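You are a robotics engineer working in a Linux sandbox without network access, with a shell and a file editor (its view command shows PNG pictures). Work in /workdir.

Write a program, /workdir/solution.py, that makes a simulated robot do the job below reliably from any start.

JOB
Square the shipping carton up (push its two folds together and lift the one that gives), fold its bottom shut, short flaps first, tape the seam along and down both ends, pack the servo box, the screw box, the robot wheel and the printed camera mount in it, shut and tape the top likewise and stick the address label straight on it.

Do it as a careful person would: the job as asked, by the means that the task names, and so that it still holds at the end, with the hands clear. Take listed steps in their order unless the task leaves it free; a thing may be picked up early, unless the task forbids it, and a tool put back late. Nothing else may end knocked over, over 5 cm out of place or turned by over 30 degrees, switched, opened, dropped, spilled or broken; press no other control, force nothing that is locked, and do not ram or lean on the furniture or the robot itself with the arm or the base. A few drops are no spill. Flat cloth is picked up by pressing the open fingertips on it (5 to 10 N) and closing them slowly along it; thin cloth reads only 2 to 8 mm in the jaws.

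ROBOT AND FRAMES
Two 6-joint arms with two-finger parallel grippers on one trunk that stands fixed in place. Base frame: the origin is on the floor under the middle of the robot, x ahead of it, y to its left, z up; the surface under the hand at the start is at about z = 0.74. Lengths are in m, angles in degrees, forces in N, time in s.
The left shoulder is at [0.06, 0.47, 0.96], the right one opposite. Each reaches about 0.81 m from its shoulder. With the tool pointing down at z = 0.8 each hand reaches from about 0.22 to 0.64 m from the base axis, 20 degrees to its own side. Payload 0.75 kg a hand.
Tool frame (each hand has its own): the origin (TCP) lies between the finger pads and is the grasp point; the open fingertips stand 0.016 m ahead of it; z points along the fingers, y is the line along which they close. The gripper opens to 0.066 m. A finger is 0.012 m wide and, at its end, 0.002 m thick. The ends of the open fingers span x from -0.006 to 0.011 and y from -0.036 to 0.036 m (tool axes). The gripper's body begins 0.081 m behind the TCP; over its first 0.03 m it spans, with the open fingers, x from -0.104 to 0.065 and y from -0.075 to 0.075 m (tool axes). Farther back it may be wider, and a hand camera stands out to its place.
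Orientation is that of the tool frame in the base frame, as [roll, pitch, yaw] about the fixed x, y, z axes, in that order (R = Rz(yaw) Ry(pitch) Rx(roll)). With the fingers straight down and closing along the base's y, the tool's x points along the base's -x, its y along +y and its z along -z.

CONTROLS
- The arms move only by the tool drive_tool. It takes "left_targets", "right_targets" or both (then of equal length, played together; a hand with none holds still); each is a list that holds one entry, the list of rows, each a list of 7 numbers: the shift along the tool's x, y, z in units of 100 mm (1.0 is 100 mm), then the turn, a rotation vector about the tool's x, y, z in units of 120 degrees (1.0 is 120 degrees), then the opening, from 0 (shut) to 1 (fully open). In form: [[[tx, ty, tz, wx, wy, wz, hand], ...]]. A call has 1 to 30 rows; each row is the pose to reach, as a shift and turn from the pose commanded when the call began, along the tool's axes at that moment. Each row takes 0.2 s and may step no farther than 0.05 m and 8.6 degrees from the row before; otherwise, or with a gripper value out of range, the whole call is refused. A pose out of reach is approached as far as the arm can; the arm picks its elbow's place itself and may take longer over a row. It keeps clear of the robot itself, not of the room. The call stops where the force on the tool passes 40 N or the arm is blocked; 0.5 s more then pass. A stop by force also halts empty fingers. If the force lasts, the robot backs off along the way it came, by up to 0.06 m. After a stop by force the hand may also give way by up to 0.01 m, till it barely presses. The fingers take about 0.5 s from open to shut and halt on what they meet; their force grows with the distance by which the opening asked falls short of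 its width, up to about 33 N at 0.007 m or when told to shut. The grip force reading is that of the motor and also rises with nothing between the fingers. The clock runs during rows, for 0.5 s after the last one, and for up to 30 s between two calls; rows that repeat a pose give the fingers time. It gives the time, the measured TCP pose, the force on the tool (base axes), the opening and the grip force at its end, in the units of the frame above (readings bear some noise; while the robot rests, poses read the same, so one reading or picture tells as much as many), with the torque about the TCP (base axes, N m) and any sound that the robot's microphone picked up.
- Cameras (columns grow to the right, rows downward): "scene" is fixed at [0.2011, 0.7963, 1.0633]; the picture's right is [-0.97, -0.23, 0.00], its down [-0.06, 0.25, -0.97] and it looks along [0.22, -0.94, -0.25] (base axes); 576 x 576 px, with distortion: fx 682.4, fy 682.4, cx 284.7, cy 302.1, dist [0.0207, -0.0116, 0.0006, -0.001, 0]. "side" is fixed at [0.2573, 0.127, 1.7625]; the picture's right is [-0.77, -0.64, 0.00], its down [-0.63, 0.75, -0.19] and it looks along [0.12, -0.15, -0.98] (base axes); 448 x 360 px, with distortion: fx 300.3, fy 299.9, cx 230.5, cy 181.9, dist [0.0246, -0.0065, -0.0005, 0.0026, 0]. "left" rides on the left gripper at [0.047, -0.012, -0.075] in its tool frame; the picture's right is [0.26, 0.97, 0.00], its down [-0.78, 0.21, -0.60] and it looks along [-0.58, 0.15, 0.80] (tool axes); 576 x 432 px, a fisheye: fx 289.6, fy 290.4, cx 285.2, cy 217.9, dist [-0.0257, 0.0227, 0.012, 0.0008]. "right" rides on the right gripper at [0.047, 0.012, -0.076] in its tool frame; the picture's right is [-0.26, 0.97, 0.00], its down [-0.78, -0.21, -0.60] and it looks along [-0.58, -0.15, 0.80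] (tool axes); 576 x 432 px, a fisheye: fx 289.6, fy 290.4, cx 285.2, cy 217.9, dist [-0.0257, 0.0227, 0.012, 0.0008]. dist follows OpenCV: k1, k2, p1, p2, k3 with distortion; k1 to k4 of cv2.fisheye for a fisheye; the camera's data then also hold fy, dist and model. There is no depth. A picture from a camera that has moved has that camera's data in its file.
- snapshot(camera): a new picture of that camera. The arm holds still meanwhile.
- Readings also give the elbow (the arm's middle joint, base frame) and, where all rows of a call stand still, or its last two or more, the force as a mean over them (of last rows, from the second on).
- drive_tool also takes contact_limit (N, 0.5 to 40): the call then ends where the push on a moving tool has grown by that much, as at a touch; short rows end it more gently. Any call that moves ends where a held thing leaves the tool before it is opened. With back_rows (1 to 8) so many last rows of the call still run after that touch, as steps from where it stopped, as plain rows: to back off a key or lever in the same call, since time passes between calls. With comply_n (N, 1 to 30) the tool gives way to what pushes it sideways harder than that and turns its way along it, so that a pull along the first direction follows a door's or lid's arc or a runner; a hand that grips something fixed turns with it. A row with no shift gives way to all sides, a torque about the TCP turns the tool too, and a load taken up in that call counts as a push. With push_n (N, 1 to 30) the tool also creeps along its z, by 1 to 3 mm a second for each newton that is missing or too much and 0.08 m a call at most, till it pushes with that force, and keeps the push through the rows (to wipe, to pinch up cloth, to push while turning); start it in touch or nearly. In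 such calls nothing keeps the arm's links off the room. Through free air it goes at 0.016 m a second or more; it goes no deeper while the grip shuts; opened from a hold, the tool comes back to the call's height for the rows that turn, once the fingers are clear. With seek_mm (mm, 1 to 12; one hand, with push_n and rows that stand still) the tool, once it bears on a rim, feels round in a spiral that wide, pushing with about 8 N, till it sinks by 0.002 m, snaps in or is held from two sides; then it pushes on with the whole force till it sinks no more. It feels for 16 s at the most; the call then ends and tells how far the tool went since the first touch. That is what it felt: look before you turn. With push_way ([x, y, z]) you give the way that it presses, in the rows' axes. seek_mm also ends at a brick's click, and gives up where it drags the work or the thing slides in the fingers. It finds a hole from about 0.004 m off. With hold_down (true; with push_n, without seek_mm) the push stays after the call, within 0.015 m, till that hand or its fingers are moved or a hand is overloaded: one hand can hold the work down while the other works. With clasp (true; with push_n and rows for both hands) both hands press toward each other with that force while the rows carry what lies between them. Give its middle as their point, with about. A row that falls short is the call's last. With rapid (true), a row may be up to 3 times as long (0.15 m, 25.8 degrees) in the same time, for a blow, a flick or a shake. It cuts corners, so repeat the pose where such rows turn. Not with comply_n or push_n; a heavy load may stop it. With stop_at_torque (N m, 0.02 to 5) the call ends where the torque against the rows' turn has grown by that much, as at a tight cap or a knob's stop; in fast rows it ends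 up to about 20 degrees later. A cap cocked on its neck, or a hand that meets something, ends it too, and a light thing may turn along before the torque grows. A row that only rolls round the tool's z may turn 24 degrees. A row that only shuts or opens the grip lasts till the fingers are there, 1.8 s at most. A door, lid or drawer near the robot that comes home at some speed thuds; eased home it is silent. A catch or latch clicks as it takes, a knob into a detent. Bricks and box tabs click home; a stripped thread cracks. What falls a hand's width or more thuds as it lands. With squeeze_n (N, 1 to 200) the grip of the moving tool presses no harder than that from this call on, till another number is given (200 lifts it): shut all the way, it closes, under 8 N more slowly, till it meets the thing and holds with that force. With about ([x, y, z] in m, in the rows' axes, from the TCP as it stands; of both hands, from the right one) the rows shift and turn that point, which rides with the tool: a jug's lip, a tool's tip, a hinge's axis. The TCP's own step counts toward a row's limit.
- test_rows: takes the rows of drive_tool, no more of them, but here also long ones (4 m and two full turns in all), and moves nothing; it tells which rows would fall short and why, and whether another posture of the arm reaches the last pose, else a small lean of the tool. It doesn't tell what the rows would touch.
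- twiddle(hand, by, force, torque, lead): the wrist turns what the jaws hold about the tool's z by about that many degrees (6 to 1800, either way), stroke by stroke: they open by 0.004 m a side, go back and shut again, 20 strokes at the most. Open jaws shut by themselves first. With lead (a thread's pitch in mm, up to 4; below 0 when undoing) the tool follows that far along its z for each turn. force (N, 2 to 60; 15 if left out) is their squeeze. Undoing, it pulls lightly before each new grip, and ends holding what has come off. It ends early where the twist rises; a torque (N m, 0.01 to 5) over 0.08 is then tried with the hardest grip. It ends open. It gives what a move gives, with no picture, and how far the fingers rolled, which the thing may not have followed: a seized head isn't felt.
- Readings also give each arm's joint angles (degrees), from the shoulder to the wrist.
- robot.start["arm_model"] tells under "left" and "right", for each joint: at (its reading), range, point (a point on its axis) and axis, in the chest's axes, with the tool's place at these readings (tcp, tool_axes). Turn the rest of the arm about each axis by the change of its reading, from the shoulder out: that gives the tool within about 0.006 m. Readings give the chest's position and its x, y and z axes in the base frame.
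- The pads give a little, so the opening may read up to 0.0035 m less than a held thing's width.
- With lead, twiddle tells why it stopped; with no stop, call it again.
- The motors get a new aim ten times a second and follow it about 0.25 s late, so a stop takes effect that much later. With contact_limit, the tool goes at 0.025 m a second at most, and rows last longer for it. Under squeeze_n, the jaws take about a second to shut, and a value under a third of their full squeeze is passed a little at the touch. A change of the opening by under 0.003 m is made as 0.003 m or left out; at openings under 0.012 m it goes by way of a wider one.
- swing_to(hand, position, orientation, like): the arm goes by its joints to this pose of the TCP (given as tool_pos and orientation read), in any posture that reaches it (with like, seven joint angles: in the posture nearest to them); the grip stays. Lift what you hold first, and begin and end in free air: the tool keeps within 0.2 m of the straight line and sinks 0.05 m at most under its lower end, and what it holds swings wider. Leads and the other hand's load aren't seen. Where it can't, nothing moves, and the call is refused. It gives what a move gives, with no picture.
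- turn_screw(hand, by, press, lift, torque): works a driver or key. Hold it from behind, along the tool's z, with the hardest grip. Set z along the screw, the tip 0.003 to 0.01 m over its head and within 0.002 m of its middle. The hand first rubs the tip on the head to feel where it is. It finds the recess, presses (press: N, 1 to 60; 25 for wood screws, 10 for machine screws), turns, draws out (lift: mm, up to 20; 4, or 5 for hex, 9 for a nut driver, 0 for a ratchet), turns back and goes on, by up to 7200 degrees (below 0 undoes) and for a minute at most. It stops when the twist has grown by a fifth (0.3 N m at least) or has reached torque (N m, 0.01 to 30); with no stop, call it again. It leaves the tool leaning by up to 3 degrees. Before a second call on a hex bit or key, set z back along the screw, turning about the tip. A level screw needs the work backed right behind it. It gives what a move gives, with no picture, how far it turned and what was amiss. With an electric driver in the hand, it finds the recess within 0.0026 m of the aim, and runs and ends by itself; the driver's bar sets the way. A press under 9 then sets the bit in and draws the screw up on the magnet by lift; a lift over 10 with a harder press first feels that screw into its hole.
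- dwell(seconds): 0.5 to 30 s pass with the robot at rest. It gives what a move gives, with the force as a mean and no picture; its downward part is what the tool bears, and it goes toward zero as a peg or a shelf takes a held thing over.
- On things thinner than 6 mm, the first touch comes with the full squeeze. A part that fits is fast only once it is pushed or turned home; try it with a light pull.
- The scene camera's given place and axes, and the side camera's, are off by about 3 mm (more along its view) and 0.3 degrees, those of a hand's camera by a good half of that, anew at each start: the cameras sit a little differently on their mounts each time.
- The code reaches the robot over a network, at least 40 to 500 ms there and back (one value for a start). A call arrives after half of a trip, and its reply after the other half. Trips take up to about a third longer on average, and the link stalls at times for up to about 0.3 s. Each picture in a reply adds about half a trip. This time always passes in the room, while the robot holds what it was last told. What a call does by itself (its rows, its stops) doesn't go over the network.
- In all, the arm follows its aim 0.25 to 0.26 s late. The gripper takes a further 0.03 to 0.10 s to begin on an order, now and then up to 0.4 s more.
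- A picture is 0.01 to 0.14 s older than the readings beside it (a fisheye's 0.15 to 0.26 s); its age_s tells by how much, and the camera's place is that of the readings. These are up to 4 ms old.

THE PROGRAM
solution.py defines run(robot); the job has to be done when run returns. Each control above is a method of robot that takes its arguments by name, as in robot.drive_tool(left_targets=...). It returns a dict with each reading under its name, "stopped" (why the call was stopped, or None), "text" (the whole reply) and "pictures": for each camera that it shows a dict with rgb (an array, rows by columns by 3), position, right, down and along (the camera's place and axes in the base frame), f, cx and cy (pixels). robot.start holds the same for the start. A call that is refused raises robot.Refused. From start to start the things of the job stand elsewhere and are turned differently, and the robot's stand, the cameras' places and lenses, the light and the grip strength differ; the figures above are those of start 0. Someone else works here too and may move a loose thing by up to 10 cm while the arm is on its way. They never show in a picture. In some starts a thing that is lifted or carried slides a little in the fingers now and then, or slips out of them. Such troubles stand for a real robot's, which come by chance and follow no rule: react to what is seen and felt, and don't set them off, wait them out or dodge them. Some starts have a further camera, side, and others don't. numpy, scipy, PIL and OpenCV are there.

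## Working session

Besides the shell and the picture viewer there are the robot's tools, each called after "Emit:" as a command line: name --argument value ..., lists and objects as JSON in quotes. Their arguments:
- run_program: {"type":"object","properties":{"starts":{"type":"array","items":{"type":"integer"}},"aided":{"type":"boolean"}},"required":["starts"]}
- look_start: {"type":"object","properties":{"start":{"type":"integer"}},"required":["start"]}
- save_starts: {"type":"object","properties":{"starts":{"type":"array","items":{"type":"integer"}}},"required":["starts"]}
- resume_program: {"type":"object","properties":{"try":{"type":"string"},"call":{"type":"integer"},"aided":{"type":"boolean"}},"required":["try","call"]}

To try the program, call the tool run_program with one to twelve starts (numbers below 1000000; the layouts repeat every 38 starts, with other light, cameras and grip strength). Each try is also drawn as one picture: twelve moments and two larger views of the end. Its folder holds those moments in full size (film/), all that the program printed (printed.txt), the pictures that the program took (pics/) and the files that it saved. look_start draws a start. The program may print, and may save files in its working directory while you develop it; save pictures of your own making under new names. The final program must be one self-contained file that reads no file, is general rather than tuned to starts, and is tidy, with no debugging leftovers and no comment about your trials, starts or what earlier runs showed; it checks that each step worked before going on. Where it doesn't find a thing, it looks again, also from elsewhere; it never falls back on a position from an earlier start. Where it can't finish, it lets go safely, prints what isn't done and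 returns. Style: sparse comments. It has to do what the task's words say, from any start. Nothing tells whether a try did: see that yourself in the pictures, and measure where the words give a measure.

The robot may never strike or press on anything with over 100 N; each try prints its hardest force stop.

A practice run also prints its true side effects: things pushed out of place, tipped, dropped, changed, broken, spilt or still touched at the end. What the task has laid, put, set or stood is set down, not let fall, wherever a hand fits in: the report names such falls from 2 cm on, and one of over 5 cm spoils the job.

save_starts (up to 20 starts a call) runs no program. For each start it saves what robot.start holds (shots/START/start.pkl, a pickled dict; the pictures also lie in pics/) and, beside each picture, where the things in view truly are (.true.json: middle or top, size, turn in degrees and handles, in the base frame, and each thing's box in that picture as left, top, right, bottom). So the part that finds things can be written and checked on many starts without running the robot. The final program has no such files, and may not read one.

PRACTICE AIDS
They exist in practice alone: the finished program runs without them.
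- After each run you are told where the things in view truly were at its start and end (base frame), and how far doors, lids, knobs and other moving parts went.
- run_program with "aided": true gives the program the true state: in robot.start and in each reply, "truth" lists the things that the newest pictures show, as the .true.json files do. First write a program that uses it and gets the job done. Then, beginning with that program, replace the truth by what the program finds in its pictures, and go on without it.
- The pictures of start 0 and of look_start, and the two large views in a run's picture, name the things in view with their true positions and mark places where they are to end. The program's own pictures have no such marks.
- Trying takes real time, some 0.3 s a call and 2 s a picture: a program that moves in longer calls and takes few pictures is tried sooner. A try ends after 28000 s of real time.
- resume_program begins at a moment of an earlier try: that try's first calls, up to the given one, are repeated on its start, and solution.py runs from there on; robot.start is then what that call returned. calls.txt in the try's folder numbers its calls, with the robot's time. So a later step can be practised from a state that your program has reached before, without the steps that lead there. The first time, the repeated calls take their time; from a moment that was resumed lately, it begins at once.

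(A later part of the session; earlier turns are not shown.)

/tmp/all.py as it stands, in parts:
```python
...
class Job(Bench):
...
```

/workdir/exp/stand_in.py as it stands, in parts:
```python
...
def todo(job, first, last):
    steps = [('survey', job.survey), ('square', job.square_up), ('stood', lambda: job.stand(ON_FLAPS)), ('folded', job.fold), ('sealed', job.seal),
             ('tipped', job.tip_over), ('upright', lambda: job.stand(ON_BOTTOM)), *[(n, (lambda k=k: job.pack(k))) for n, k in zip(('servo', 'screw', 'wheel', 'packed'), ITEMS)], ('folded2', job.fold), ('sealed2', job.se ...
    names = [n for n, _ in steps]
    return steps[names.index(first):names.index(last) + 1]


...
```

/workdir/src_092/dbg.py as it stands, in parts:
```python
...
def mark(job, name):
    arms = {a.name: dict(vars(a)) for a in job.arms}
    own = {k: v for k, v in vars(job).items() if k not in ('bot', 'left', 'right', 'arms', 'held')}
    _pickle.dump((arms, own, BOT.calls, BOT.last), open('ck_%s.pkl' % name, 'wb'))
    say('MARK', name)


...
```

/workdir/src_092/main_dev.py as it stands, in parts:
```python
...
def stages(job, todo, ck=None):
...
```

View /workdir/v/a.png

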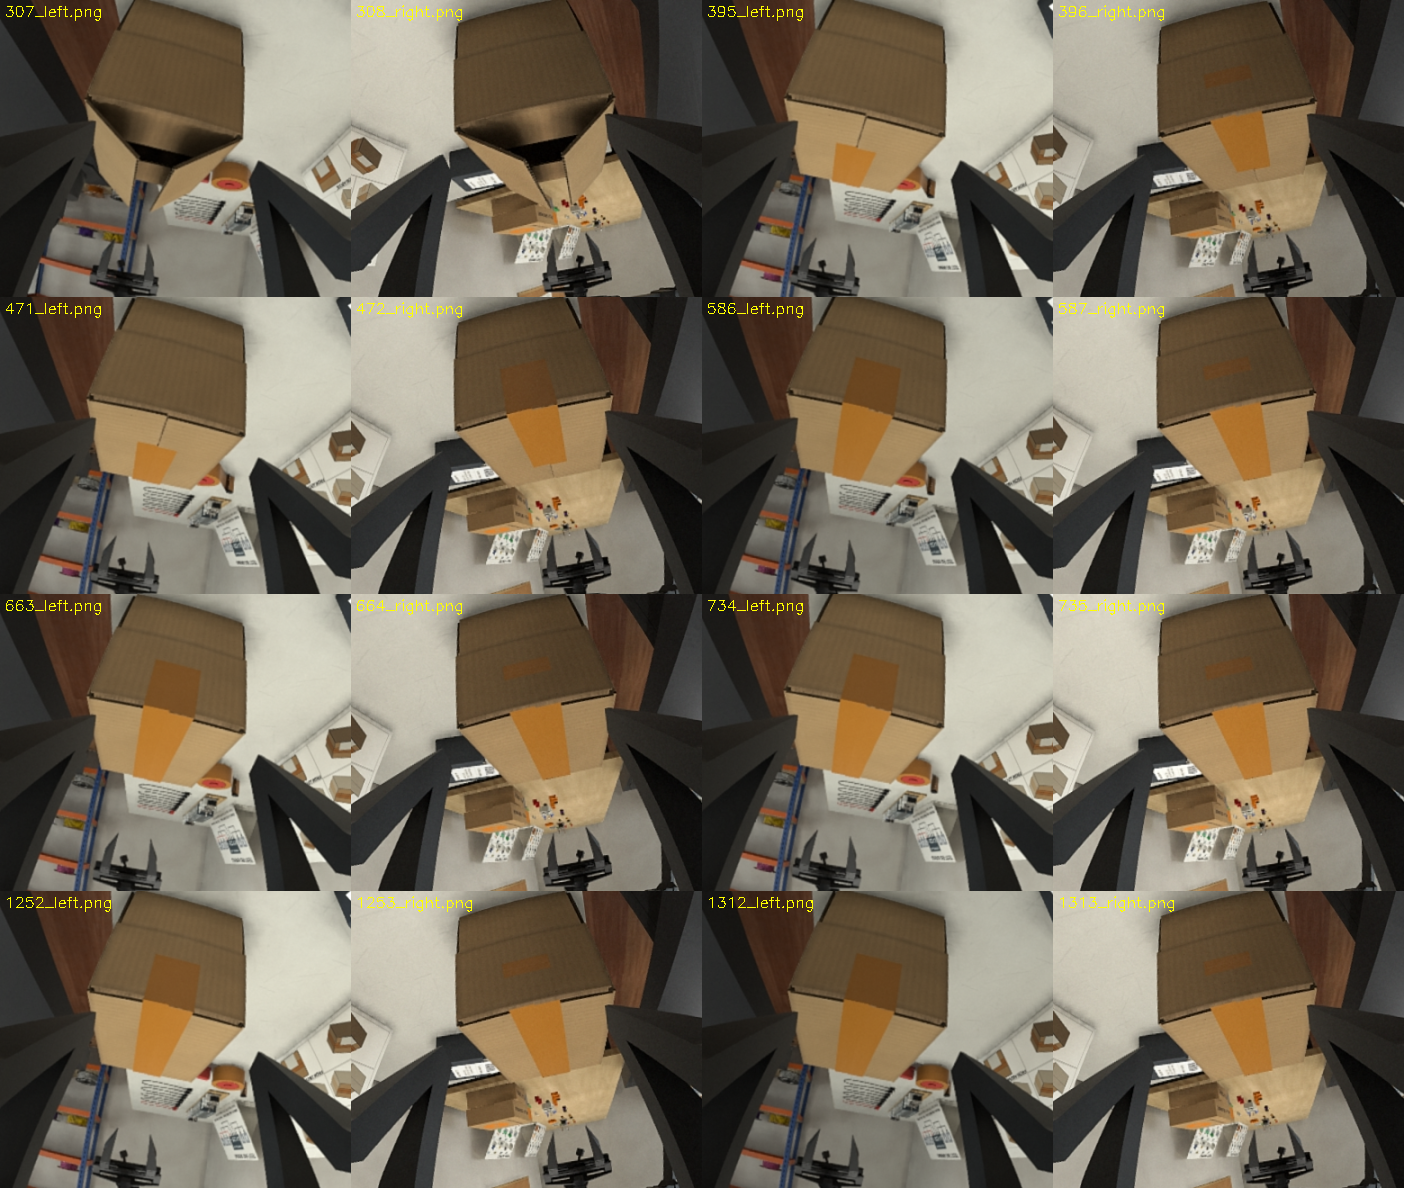

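View /workdir/runs/093_start218/film.png

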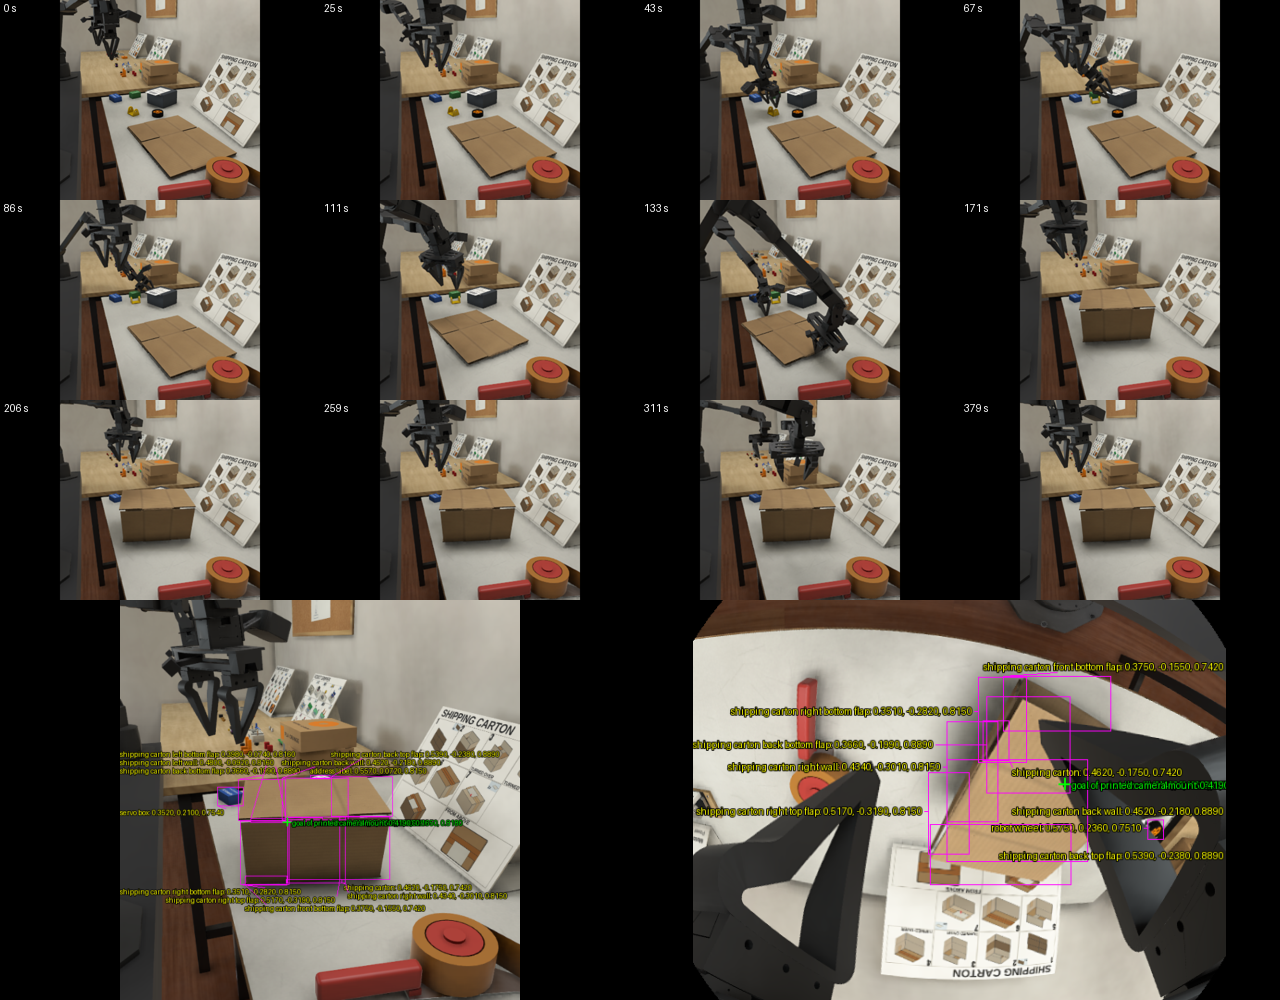

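```bash
cd /workdir && cat exp/r1.py exp/r2.py b.sh s.sh; sed -n 80,125p src/main_dev.py; cat t44.py; sed -n 1,100p src/dbg.py | grep -n "def " 
```

```text
def run(robot):
    job = Job(robot)
    stages(job, todo(job, 'survey', 'label'))


def run(robot):
    global TRIES
    TRIES = 1
    auto(robot, 'label')
#!/bin/bash
# b.sh exp/x.py : dev build
cd /workdir; ./mk.sh kin cam bot see shapes scene room plan $(ls src/job*.py) dbg main_dev "$@"
#!/bin/bash
# s.sh RUN START [from-mark] : compact say.txt
f=/workdir/runs/$(printf %03d $1)_start$2/say.txt
if [ -n "$3" ]; then sed -n "/MARK $3\$/,\$p" $f; else cat $f; fi | sed 's/share //; s/ lbf=90//; s/ rbf=90//; s/ bbf=90//; s/ fbf=90//' | awk '{ if ($3=="~") {$1="";$2="";$3=""; printf "%s;", $0; t=1} else {if (t) print ""; t=0; print} }' | tr -s ' ' | cut -c1-${W:-260}
    JOB = self
Job.__init__ = _jstart
for _n in ('fold_short', 'bend_long', 'crease', 'fold_long', 'hold_shut', 'take_gun', 'lay_gun', 'tape', 'stand', 'spread', 'tip_over'):
    _wrap(Job, _n, lambda s, r, *a: state())
_wrap(Job, 'lower', lambda s, r, *a: (a[0], r, iv(s.right.short * 1000), iv(s.box * np.r_[1000, 1000, np.ones(6)]), *state()))
_least = least_tape
def least_tape(*a):
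    r = _least(*a); say('least_tape %.2f' % r); return r
_tape = Job.tape
def _taping(self):
    truth(['scene']); r = _tape(self); truth(['scene']); return r
Job.tape = _taping
_see_roller = Job.see_roller
def _sr(self, *a):
    r = _see_roller(self, *a)
    if not r: say('NO ROLLER', a)
    truth(['scene'] * 0)
    return r
Job.see_roller = _sr
def label_state():
    T = truth(['scene']); l, c = T.get('address label'), T.get('shipping carton')
    if not l or not c: return (l and iv(np.array(l['centre']) * 1000),)
    top, u, w = true_rim(JOB)
    return 'label', iv((np.array(l['centre']) - top) @ np.column_stack([u, w, Z]) * 1000), 'yaw %.0f' % wrap(l['yaw'] - c['yaw'] - 90, 180), l['foot_top_z']
for _n in ('take_label', 'lay_label', 'smooth_label'):
    _wrap(Job, _n, lambda s, r, *a: (r, *label_state()))
for _n in ('bend', 'drag', 'nudge', 'search'):
    _wrap(Job, _n, lambda s, r, *a: ())
def item_state(s, r, arm, name, grasp, *a):
    t = truth().get(name.replace('camera', 'printed camera'))
    return arm.name[0], name[:5], r, grasp[:2], iv(s.items[name] * (1000, 1000, 1)), t and iv(np.array(t['centre']) * 1000)
for _n in ('pick', 'shift'):
    _wrap(Job, _n, item_state)
def gun_truth():
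    g = truth().get('red tape gun')
    return g and '%s %.0f tilt %s' % (iv(np.array(g['centre']) * 1000), g['yaw'], g.get('tilt'))
_fallen = find_fallen
def find_fallen(shots):
    r = _fallen(shots); say('fallen', r if r is None else iv(r * (1000, 1000, 1, 1)), 'true', gun_truth()); return r
for _n in ('topple', 'retrieve_gun'):
    _wrap(Job, _n, lambda s, r, *a: (gun_truth(),))
from tools import *
import io,contextlib,sys,re
for d in sorted(glob.glob(sys.argv[1])):
    L=[l.split() for l in open(d+'/say.txt')]; J={j['n']:j for j in log(d)}
    ends=[int(w[1][1:]) for w in L if len(w)>2 and w[2]=='tape']
    print(d[5:])
    for e in ends[int(sys.argv[2]):]:
        f=io.StringIO()
        with contextlib.redirect_stdout(f): guntrace(d,e-19,e)
        rows=[r.split() for r in f.getvalue().split('\n') if r]
        W=[r for r in rows if int(r[6])<12 and int(r[4].split(',')[2])<-5]
        print('  g%.0f'%J[e]['right']['grip'],' '.join('%s/%s F%.0f s%s%s |'%(*r[4].split(',')[::2],-J[int(r[0])]['right']['force'][1],r[8].split(',')[0],'*'*('rip' in r[-1])) for r in W[:5]))
9:    def __init__(self, robot, bot):
12:    def __getattr__(self, name):
15:    def snapshot(self, camera):
21:def _note(self, reply):
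30:def _start(self, robot):
39:def _keep(self, reply):
50:def truth(cams=()):
56:def say(*a):
61:def mm(v):
65:def mark(job, name):
72:def restore(job, path):
86:def state():
92:def hands(tag=''):
99:def iv(v):
```

```bash
cd /workdir && cat > exp/r3.py <<'E'


_lay = Job.lay_gun
_count = [0]
def _laid(self):
    _lay(self); _count[0] += 1; mark(self, 'tape%d' % _count[0])
    if _count[0] >= 4: raise KeyError('enough')
Job.lay_gun = _laid


def run(robot):
    global TRIES
    TRIES = 1
    job = Job(robot)
    stages(job, todo(job, 'survey', 'sealed'))
E
./b.sh exp/stand_in.py exp/r3.py && grep -n "def guntrace" -A22 tools.py; cat t6.py | head -30
```

```text
67:def guntrace(d,lo,hi):
68-    from scipy.optimize import least_squares
69-    for j in log(d):
70-        T=things([j]); g=T.get('red tape gun'); c0=T.get('shipping carton')
71-        if not(lo<=j['n']<=hi) or j['pic'] or not g or not c0: continue
72-        a=fakearm(RIGHT,j['right']['angles'],j['right']['faults']); p,R=a.pose
73-        c,h,H=np.array(g['centre']),np.array(g['handles'][0]),np.column_stack([Z,Y,-X])
74-        def held(x):
75-            G=R@turn(Y,x[2])@turn(X,x[3])@H
76-            return p-G@(GUN_GRIP+vec(x[0],0,x[1]))+R[:,1]*x[4],G
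77-        def res(x):
78-            o,G=held(x); return np.r_[(o-c)/0.001,(o+G@vec(-0.094,-0.018,0)-h)/0.001,x/vec(0.02,0.02,20,20,0.003)]
79-        G=held(least_squares(res,np.zeros(5),x_scale=[0.01,0.01,5,5,0.01]).x)[1]; ro=c+G@vec(0.141,-0.05,0)
80-        u=heading(c0['yaw']); u=u*np.sign(-u[1]); w=np.cross(Z,u); f=np.array(c0['centre']); top=f+w*0.0769*np.sign(0.35-f[0])+(TALL/2+0.003)*Z; B=np.column_stack([u,w,Z]); gg=B.T@G
81-        print(j['n'],'n',iv(R.T@(ro-p)*1000),'ro',iv((ro-top)@B*1000),'phi %.0f'%math.degrees(math.atan2(-gg[2,0],-gg[0,0])),'sh',iv(np.array(j['right']['short'])@B*1000),'box',iv(f*1000),j['heard'][7:])
82-def wire(s,faces,col=(0,255,0),im=None):
83-    im=s.rgb[...,::-1].copy() if im is None else im
84-    for c,a,b in faces:
85-        P=[c+a*t for t in np.linspace(0,1,6)]+[c+a+b*t for t in np.linspace(0,1,6)]+[c+b+a*t for t in np.linspace(1,0,6)]+[c+b*t for t in np.linspace(1,0,6)]
86-        cv2.polylines(im,[(s.project(np.array(P))*16).astype(np.int32)],True,col,1,cv2.LINE_AA,4)
87-    return im
88-def timeline(d,lo,hi,names=('shipping carton',),side='right'):
89-    for j in log(d):
from tools import *
def bendlog(d,a,b):
    for j in log(d):
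        if a<=j['n']<=b and not j['pic']:
            T=things([j]); c=T.get('shipping carton'); 
            if not c: continue
            u=heading(c['yaw']); w=heading(c['yaw']+90); B=np.column_stack([u,w,Z]); c0=np.r_[c['centre'][:2],TABLE]
            s='%d t%.0f c %s %.0f lw %.1f '%(j['n'],j['t'],mm(c['centre']),c['yaw'],T['left wall']['now'] if 'left wall' in T else -1)
            for n,side in (('left',LEFT),('right',RIGHT)):
                A=fakearm(side,j[n]['angles'],j[n]['faults']); p,R=A.pose; tip=p+TIP*R[:,2]
                s+='| tip %s short %s F %s '%(mm((tip-c0)@B),mm(np.array(j[n]['short'])@B),(np.array(j[n]['force'])@B).round(0))
            print(s,(j['stopped'] or '')[:40])
if __name__=='__main__':
    bendlog('runs/'+sys.argv[1],int(sys.argv[2]),int(sys.argv[3]))
```

Emit:
run_program --starts '[218,219]' --aided true

```text
start 218: the program ran to its end; ended at 763 s after 585 calls; force stops 0; side effects: none; picture: runs/094_start218/film.png
truly, at the start (base frame, m): servo box middle [0.352, 0.21, 0.754], turned 108.0 degrees; shipping carton inside top [0.449, -0.229, 0.818], turned -81.0 degrees; screw box middle [0.467, 0.227, 0.756], turned -164.0 degrees; robot wheel middle [0.512, -0.061, 0.751], turned -104.0 degrees; printed camera mount middle [0.406, -0.01, 0.757], turned -66.0 degrees; address label middle [0.557, 0.072, 0.815], turned -63.0 degrees; shipping carton left bottom flap middle [0.404, -0.206, 0.748], turned to 0.0 degrees (shut 90.0, open 0.0); shipping carton front bottom flap middle [0.405, -0.236, 0.742], turned to 0.0 degrees (shut 90.0, open 0.0); shipping carton left wall middle [0.488, -0.192, 0.748], turned to 2.0 degrees (shut 90.0, open 0.0); shipping carton back bottom flap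 middle [0.43, -0.384, 0.751], turned to 0.0 degrees (shut 90.0, open 0.0); shipping carton left top flap middle [0.572, -0.178, 0.748], turned to 0.0 degrees (shut 90.0, open 0.0); shipping carton front top flap middle [0.581, -0.207, 0.742], turned to 0.0 degrees (shut 90.0, open 0.0); shipping carton right bottom flap middle [0.438, -0.413, 0.744], turned to -0.0 degrees (shut 90.0, open 0.0); shipping carton back wall middle [0.517, -0.369, 0.751], turned to 178.0 degrees (shut 90.0, open 0.0); label feeder middle [0.581, 0.084, 0.777], turned -63.0 degrees; shipping carton right wall middle [0.522, -0.399, 0.744], turned to 2.0 degrees (shut 90.0, open 0.0)
truly, at the end (base frame, m): shipping carton middle [0.457, -0.156, 0.866], turned 84.0 degrees; servo box middle [0.352, 0.21, 0.754], turned 108.0 degrees; shipping carton inside top [0.381, -0.148, 0.911], turned 84.0 degrees; screw box middle [0.467, 0.225, 0.756], turned -164.0 degrees; robot wheel middle [0.573, 0.233, 0.751], turned -105.0 degrees; printed camera mount middle [0.446, 0.137, 0.757], turned 180.0 degrees; address label middle [0.557, 0.072, 0.815], turned -63.0 degrees; shipping carton right bottom flap middle [0.389, -0.081, 0.913], turned to 90.3 degrees (shut 90.0, open 0.0); shipping carton front bottom flap middle [0.419, -0.152, 0.917], turned to 90.3 degrees (shut 90.0, open 0.0); shipping carton back bottom flap middle [0.342, -0.147, 0.917], turned to 90.3 degrees (shut 90.0, open 0.0); red tape gun middle [0.503, -0.557, 0.769], turned -8.0 degrees; shipping carton right wall middle [0.392, -0.043, 0.866], turned to 91.0 degrees (shut 90.0, open 0.0); shipping carton left bottom flap middle [0.373, -0.218, 0.911], turned to 93.9 degrees (shut 90.0, open 0.0); shipping carton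 back wall middle [0.304, -0.142, 0.866], turned to 89.0 degrees (shut 90.0, open 0.0); shipping carton left wall middle [0.369, -0.256, 0.866], turned to 91.0 degrees (shut 90.0, open 0.0); shipping carton right top flap middle [0.392, -0.043, 0.782], turned to 0.0 degrees (shut 90.0, open 0.0)
truly, parts that move: shipping carton left bottom flap turns from 90 (shut) to 0 (open) degrees: 0 at the start, 0 to 161.9 on the way, 93.9 at the end; shipping carton front bottom flap turns from 90 (shut) to 0 (open) degrees: 0 at the start, 0 to 90.4 on the way, 90.3 at the end; shipping carton left wall turns from 90 (shut) to 0 (open) degrees: 2 at the start, 2 to 135 on the way, 91 at the end; shipping carton back bottom flap turns from 90 (shut) to 0 (open) degrees: 0 at the start, -9.1 to 90.4 on the way, 90.3 at the end; shipping carton left top flap turns from 90 (shut) to 0 (open) degrees: 0 at the start, 0 to 0 on the way, -0 at the end; shipping carton front top flap turns from 90 (shut) to 0 (open) degrees: 0 at the start, -1 to 9 on the way, 0.6 at the end; shipping carton right bottom flap turns from 90 (shut) to 0 (open) degrees: -0 at the start, -0.1 to 154.4 on the way, 90.3 at the end; shipping carton back wall turns from 90 (shut) to 0 (open) degrees: 178 at the start, 45 to 178 on the way, 89 at the end
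FAILED KeyError('enough')

start 219: the program ran to its end; ended at 726 s after 579 calls; force stops 1, the hardest at 40 N; side effects: none; picture: runs/094_start219/film.png
truly, at the start (base frame, m): shipping carton middle [0.525, -0.13, 0.742], turned -95.0 degrees; servo box middle [0.338, 0.002, 0.754], turned -65.0 degrees; shipping carton inside top [0.48, -0.126, 0.818], turned -95.0 degrees; screw box middle [0.338, 0.174, 0.756], turned -71.0 degrees; robot wheel middle [0.467, 0.047, 0.751], turned -75.0 degrees; printed camera mount middle [0.531, 0.23, 0.757], turned 23.0 degrees; address label middle [0.591, 0.093, 0.815], turned -108.0 degrees; shipping carton left bottom flap middle [0.443, -0.092, 0.748], turned to 0.0 degrees (shut 90.0, open 0.0); shipping carton front bottom flap middle [0.436, -0.122, 0.742], turned to 0.0 degrees (shut 90.0, open 0.0); shipping carton back bottom flap middle [0.422, -0.271, 0.751], turned to 0.0 degrees (shut 90.0, open 0.0); shipping carton right bottom flap middle [0.424, -0.302, 0.744], turned to -0.0 degrees (shut 90.0, open 0.0); shipping carton left wall middle [0.528, -0.1, 0.748], turned to 2.0 degrees (shut 90.0, open 0.0); shipping carton back wall middle [0.511, -0.28, 0.751], turned to 178.0 degrees (shut 90.0, open 0.0); label feeder middle [0.616, 0.085, 0.777], turned -108.0 degrees; shipping carton left top flap middle [0.612, -0.108, 0.748], turned to 0.0 degrees (shut 90.0, open 0.0); shipping carton front top flap middle [0.613, -0.139, 0.742], turned to 0.0 degrees (shut 90.0, open 0.0)
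truly, at the end (base frame, m): shipping carton middle [0.46, -0.152, 0.866], turned 85.0 degrees; servo box middle [0.407, 0.259, 0.754], turned 179.0 degrees; shipping carton inside top [0.383, -0.146, 0.911], turned 85.0 degrees; screw box middle [0.338, 0.174, 0.756], turned -71.0 degrees; robot wheel middle [0.49, 0.157, 0.751], turned -75.0 degrees; printed camera mount middle [0.531, 0.23, 0.757], turned 23.0 degrees; address label middle [0.591, 0.093, 0.815], turned -108.0 degrees; shipping carton right bottom flap middle [0.389, -0.077, 0.913], turned to 90.0 degrees (shut 90.0, open 0.0); red tape gun middle [0.493, -0.56, 0.769], turned 2.0 degrees; shipping carton back bottom flap middle [0.345, -0.142, 0.917], turned to 90.3 degrees (shut 90.0, open 0.0); shipping carton front bottom flap middle [0.422, -0.149, 0.917], turned to 90.3 degrees (shut 90.0, open 0.0); shipping carton right wall middle [0.392, -0.039, 0.866], turned to 89.6 degrees (shut 90.0, open 0.0); shipping carton left bottom flap middle [0.378, -0.214, 0.913], turned to 90.0 degrees (shut 90.0, open 0.0); shipping carton back wall middle [0.307, -0.139, 0.866], turned to 90.4 degrees (shut 90.0, open 0.0); shipping carton right top flap middle [0.392, -0.039, 0.782], turned to 0.0 degrees (shut 90.0, open 0.0); shipping carton left wall middle [0.374, -0.252, 0.866], turned to 89.6 degrees (shut 90.0, open 0.0)
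truly, parts that move: shipping carton left bottom flap turns from 90 (shut) to 0 (open) degrees: 0 at the start, 0 to 152.8 on the way, 90 at the end; shipping carton front bottom flap turns from 90 (shut) to 0 (open) degrees: 0 at the start, 0 to 90.3 on the way, 90.3 at the end; shipping carton back bottom flap turns from 90 (shut) to 0 (open) degrees: 0 at the start, -6.4 to 90.3 on the way, 90.3 at the end; shipping carton right bottom flap turns from 90 (shut) to 0 (open) degrees: -0 at the start, -0.4 to 151.7 on the way, 90 at the end; shipping carton left wall turns from 90 (shut) to 0 (open) degrees: 2 at the start, 2 to 135 on the way, 89.6 at the end; shipping carton back wall turns from 90 (shut) to 0 (open) degrees: 178 at the start, 45 to 178 on the way, 90.4 at the end; shipping carton left top flap turns from 90 (shut) to 0 (open) degrees: 0 at the start, 0 to 0 on the way, -0 at the end; shipping carton front top flap turns from 90 (shut) to 0 (open) degrees: 0 at the start, -1.2 to 8.9 on the way, 2.6 at the end
FAILED KeyError('enough')
```

```bash
cd /workdir && ls runs | tail -8 && cat t44.py && cat tools.py
```

```text
093_start218
093_start219
093_start220
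093_start221
093_start222
093_start223
094_start218
094_start219
from tools import *
import io,contextlib,sys,re
for d in sorted(glob.glob(sys.argv[1])):
    L=[l.split() for l in open(d+'/say.txt')]; J={j['n']:j for j in log(d)}
    ends=[int(w[1][1:]) for w in L if len(w)>2 and w[2]=='tape']
    print(d[5:])
    for e in ends[int(sys.argv[2]):]:
        f=io.StringIO()
        with contextlib.redirect_stdout(f): guntrace(d,e-19,e)
        rows=[r.split() for r in f.getvalue().split('\n') if r]
        W=[r for r in rows if int(r[6])<12 and int(r[4].split(',')[2])<-5]
        print('  g%.0f'%J[e]['right']['grip'],' '.join('%s/%s F%.0f s%s%s |'%(*r[4].split(',')[::2],-J[int(r[0])]['right']['force'][1],r[8].split(',')[0],'*'*('rip' in r[-1])) for r in W[:5]))
import cv2, numpy as np, json, pickle, glob, os, sys
open('/tmp/all.py','w').write(''.join(open(_f).read() for _f in ['/workdir/src/%s.py'%n for n in 'kin cam bot see shapes scene room plan'.split()]+sorted(glob.glob('/workdir/src/job*.py'))))
exec(compile(open('/tmp/all.py').read(),'/tmp/all.py','exec'))
np.set_printoptions(precision=4, suppress=True, linewidth=200)
def mm(v): return (np.asarray(v)*1000).round().astype(int)
def mont(files, out='v/a.png', cols=3, scale=1.0, labels=None):
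    ims=[cv2.imread(f) if isinstance(f,str) else f for f in files]
    ims=[cv2.resize(i,None,fx=scale,fy=scale,interpolation=cv2.INTER_CUBIC if scale>1 else cv2.INTER_AREA) if scale!=1 else i.copy() for i in ims]
    h=max(i.shape[0] for i in ims); w=max(i.shape[1] for i in ims)
    rows=(len(ims)+cols-1)//cols
    M=np.zeros((rows*h,cols*w,3),np.uint8)
    for k,i in enumerate(ims):
        if labels: cv2.putText(i,str(labels[k]),(4,16),cv2.FONT_HERSHEY_SIMPLEX,0.5,(0,255,255),1)
        M[(k//cols)*h:(k//cols)*h+i.shape[0],(k%cols)*w:(k%cols)*w+i.shape[1]]=i
    cv2.imwrite(out,M)
def loadpic(f):
    j=json.load(open(f[:-4]+'.json')); j['rgb']=cv2.imread(f)[...,::-1].copy(); return j
def runs(n):
    return sorted(glob.glob('/workdir/runs/%03d_*'%n),key=lambda d:int(''.join(c for c in d.split('start')[-1] if c.isdigit())))
def last(): return max(int(os.path.basename(d).split('_')[0]) for d in glob.glob('/workdir/runs/*'))
def log(d): return [json.loads(l) for l in open(d+'/log.jsonl')]
def fakearm(side,angles=None,faults=None):
    a=Arm.__new__(Arm); a.side=side; a.name='left' if side==LEFT else 'right'; a.faults=np.zeros(15) if faults is None else np.r_[faults,np.zeros(3)][:15]; a.angles=None if angles is None else np.array(angles); return a
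def picfiles(d): return [f for f in sorted(glob.glob(d+'/pics/*.png'),key=lambda f:int(os.path.basename(f).split('_')[0])) if not os.path.basename(f).startswith('000')]
def shots(d,arms=None,sel=None):
    """(shot, log entry) of each picture of a run"""
    L=[j for j in log(d) if j['pic']]; F=picfiles(d); F=F[len(F)-len(L):]; out=[]; white={}
    for k,(f,j) in enumerate(zip(F,L)):
        if sel is not None and k not in sel and k-len(L) not in sel: continue
        n=j['pic'][0]; a=None
        if n in ('left','right'):
            a=arms[n] if arms else fakearm(LEFT if n=='left' else RIGHT,faults=j[n]['faults']); a.angles=np.array(j[n]['angles'])
        s=Shot(loadpic(f),j.get('white',{}).get(n) and np.array(j['white'][n]),a); s.file=f; out.append((s,j))
    return out
def things(js):
    T={}
    for j in js:
        for t in j['truth'] or []: T[t['name'].replace('shipping carton ','')]=t
    return T
def pics(d,cams=('',),out='v/a.png',cols=4,scale=0.7,sel=None,crop=None):
    f=[x for x in picfiles(d) if any(c in os.path.basename(x) for c in cams)]
    if sel is not None: f=f[sel] if isinstance(sel,slice) else [f[i] for i in sel]
    ims=[cv2.imread(x) for x in f]
    if crop: ims=[i[crop[1]:crop[3],crop[0]:crop[2]] for i in ims]
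    mont(ims,out,cols,scale,[os.path.basename(x)[:-4] for x in f]); print(d,len(f))
def ik(side,p,R): return [(q.round(0),round(margin(q))) for q in inverse(side,p,R)]
def unroll(s,box,depth,pitch=0.001):
    top=vec(box[0],box[1],TABLE+depth+TALL/2+0.003); u,w=heading(box[2]),heading(box[2]+90)
    k=np.arange(-0.2,0.2,pitch); a=np.arange(-0.07,0.07,pitch)
    line=top+np.clip(k,-0.1085,0.1085)[:,None]*u-np.maximum(np.abs(k)-0.1085,0)[:,None]*Z
    n=np.where(np.abs(k)[:,None]>0.1085,np.sign(k)[:,None]*u,Z)
    P=line[None]+a[:,None,None]*w; px=s.project(P); v=s.eye-line; face=(v*n).sum(1)/np.linalg.norm(v,axis=1)>0.1
    im=s.at(s.rgb,px)[...,::-1]*(face&s.inside(px))[...,None]
    g=(np.clip(s.at(s.a-s.b,px)/1.2,0,1)*255*face).astype(np.uint8)[...,None].repeat(3,2)
    return im.astype(np.uint8),g
def job_from(run,name):
    arms,own,_,_=pickle.load(open('/workdir/runs/%s/ck_%s.pkl'%(run,name),'rb'))
    b=Job.__new__(Job); b.left,b.right=b.arms=fakearm(LEFT),fakearm(RIGHT)
    for a in b.arms: vars(a).update(arms[a.name])
    vars(b).update({k:v for k,v in own.items() if k not in ('body','dock')}); return b
def iv(v): return ','.join('%d'%round(x) for x in v)
def trace(d,lo,hi,side='right'):
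    for j in log(d):
        if lo<=j['n']<=hi and not j['pic']:
            a=fakearm(LEFT if side=='left' else RIGHT,j[side]['angles'],j[side]['faults']); p,R=a.pose
            print(j['n'],iv(p*1000),'q',iv(a.angles),'aim',iv(j[side]['aim']),'sh',iv(np.array(j[side]['short'])*1000),'F',iv(j[side]['force']),'g%.0f'%(j[side]['gap']*1000),j['heard'][7:],j['stopped'] and 'STOP' or '')
def guntrace(d,lo,hi):
    from scipy.optimize import least_squares
    for j in log(d):
        T=things([j]); g=T.get('red tape gun'); c0=T.get('shipping carton')
        if not(lo<=j['n']<=hi) or j['pic'] or not g or not c0: continue
        a=fakearm(RIGHT,j['right']['angles'],j['right']['faults']); p,R=a.pose
        c,h,H=np.array(g['centre']),np.array(g['handles'][0]),np.column_stack([Z,Y,-X])
        def held(x):
            G=R@turn(Y,x[2])@turn(X,x[3])@H
            return p-G@(GUN_GRIP+vec(x[0],0,x[1]))+R[:,1]*x[4],G
        def res(x):
            o,G=held(x); return np.r_[(o-c)/0.001,(o+G@vec(-0.094,-0.018,0)-h)/0.001,x/vec(0.02,0.02,20,20,0.003)]
        G=held(least_squares(res,np.zeros(5),x_scale=[0.01,0.01,5,5,0.01]).x)[1]; ro=c+G@vec(0.141,-0.05,0)
        u=heading(c0['yaw']); u=u*np.sign(-u[1]); w=np.cross(Z,u); f=np.array(c0['centre']); top=f+w*0.0769*np.sign(0.35-f[0])+(TALL/2+0.003)*Z; B=np.column_stack([u,w,Z]); gg=B.T@G
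        print(j['n'],'n',iv(R.T@(ro-p)*1000),'ro',iv((ro-top)@B*1000),'phi %.0f'%math.degrees(math.atan2(-gg[2,0],-gg[0,0])),'sh',iv(np.array(j['right']['short'])@B*1000),'box',iv(f*1000),j['heard'][7:])
def wire(s,faces,col=(0,255,0),im=None):
    im=s.rgb[...,::-1].copy() if im is None else im
    for c,a,b in faces:
        P=[c+a*t for t in np.linspace(0,1,6)]+[c+a+b*t for t in np.linspace(0,1,6)]+[c+b+a*t for t in np.linspace(1,0,6)]+[c+b*t for t in np.linspace(1,0,6)]
        cv2.polylines(im,[(s.project(np.array(P))*16).astype(np.int32)],True,col,1,cv2.LINE_AA,4)
    return im
def timeline(d,lo,hi,names=('shipping carton',),side='right'):
    for j in log(d):
        if lo<=j['n']<=hi:
            T={t['name']:t for t in j['truth'] or []}; a=fakearm(LEFT if side=='left' else RIGHT,j[side]['angles'],j[side]['faults'])
            print(j['n'],'pic' if j['pic'] else iv(a.pose[0]*1000)+' q '+iv(a.angles)+' sh '+iv(np.array(j[side]['short'])*1000)+' F '+iv(j[side]['force']),*[iv(np.r_[np.array(T[n]['centre'])*1000,T[n]['yaw']]) for n in names if n in T],
                  ' '.join('%s=%.0f'%(''.join(w[0] for w in n.split()[2:]),t['now']) for n,t in sorted(T.items()) if 'now' in t and 'flap' in n and 1.5<abs(t['now']) and abs(t['now']-90)>3),'STOP'*bool(j['stopped']))
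def seen(d,lo,hi,ck='survey'):
    """shots with calls lo..hi as the program had them, with final faults and finger masks"""
    b=job_from(d.split('/')[-1],ck); out=[]
    for s,j in shots(d,{a.name:a for a in b.arms},sel=[k for k,j in enumerate(x for x in log(d) if x['pic']) if lo<=j['n']<=hi]):
        if s.arm is not None:
            s.balance(s.arm.white); s.fingers=s.arm.fingers if j[s.arm.name]['gap']>0.06 else None; out.append((s,j))
    return out
```

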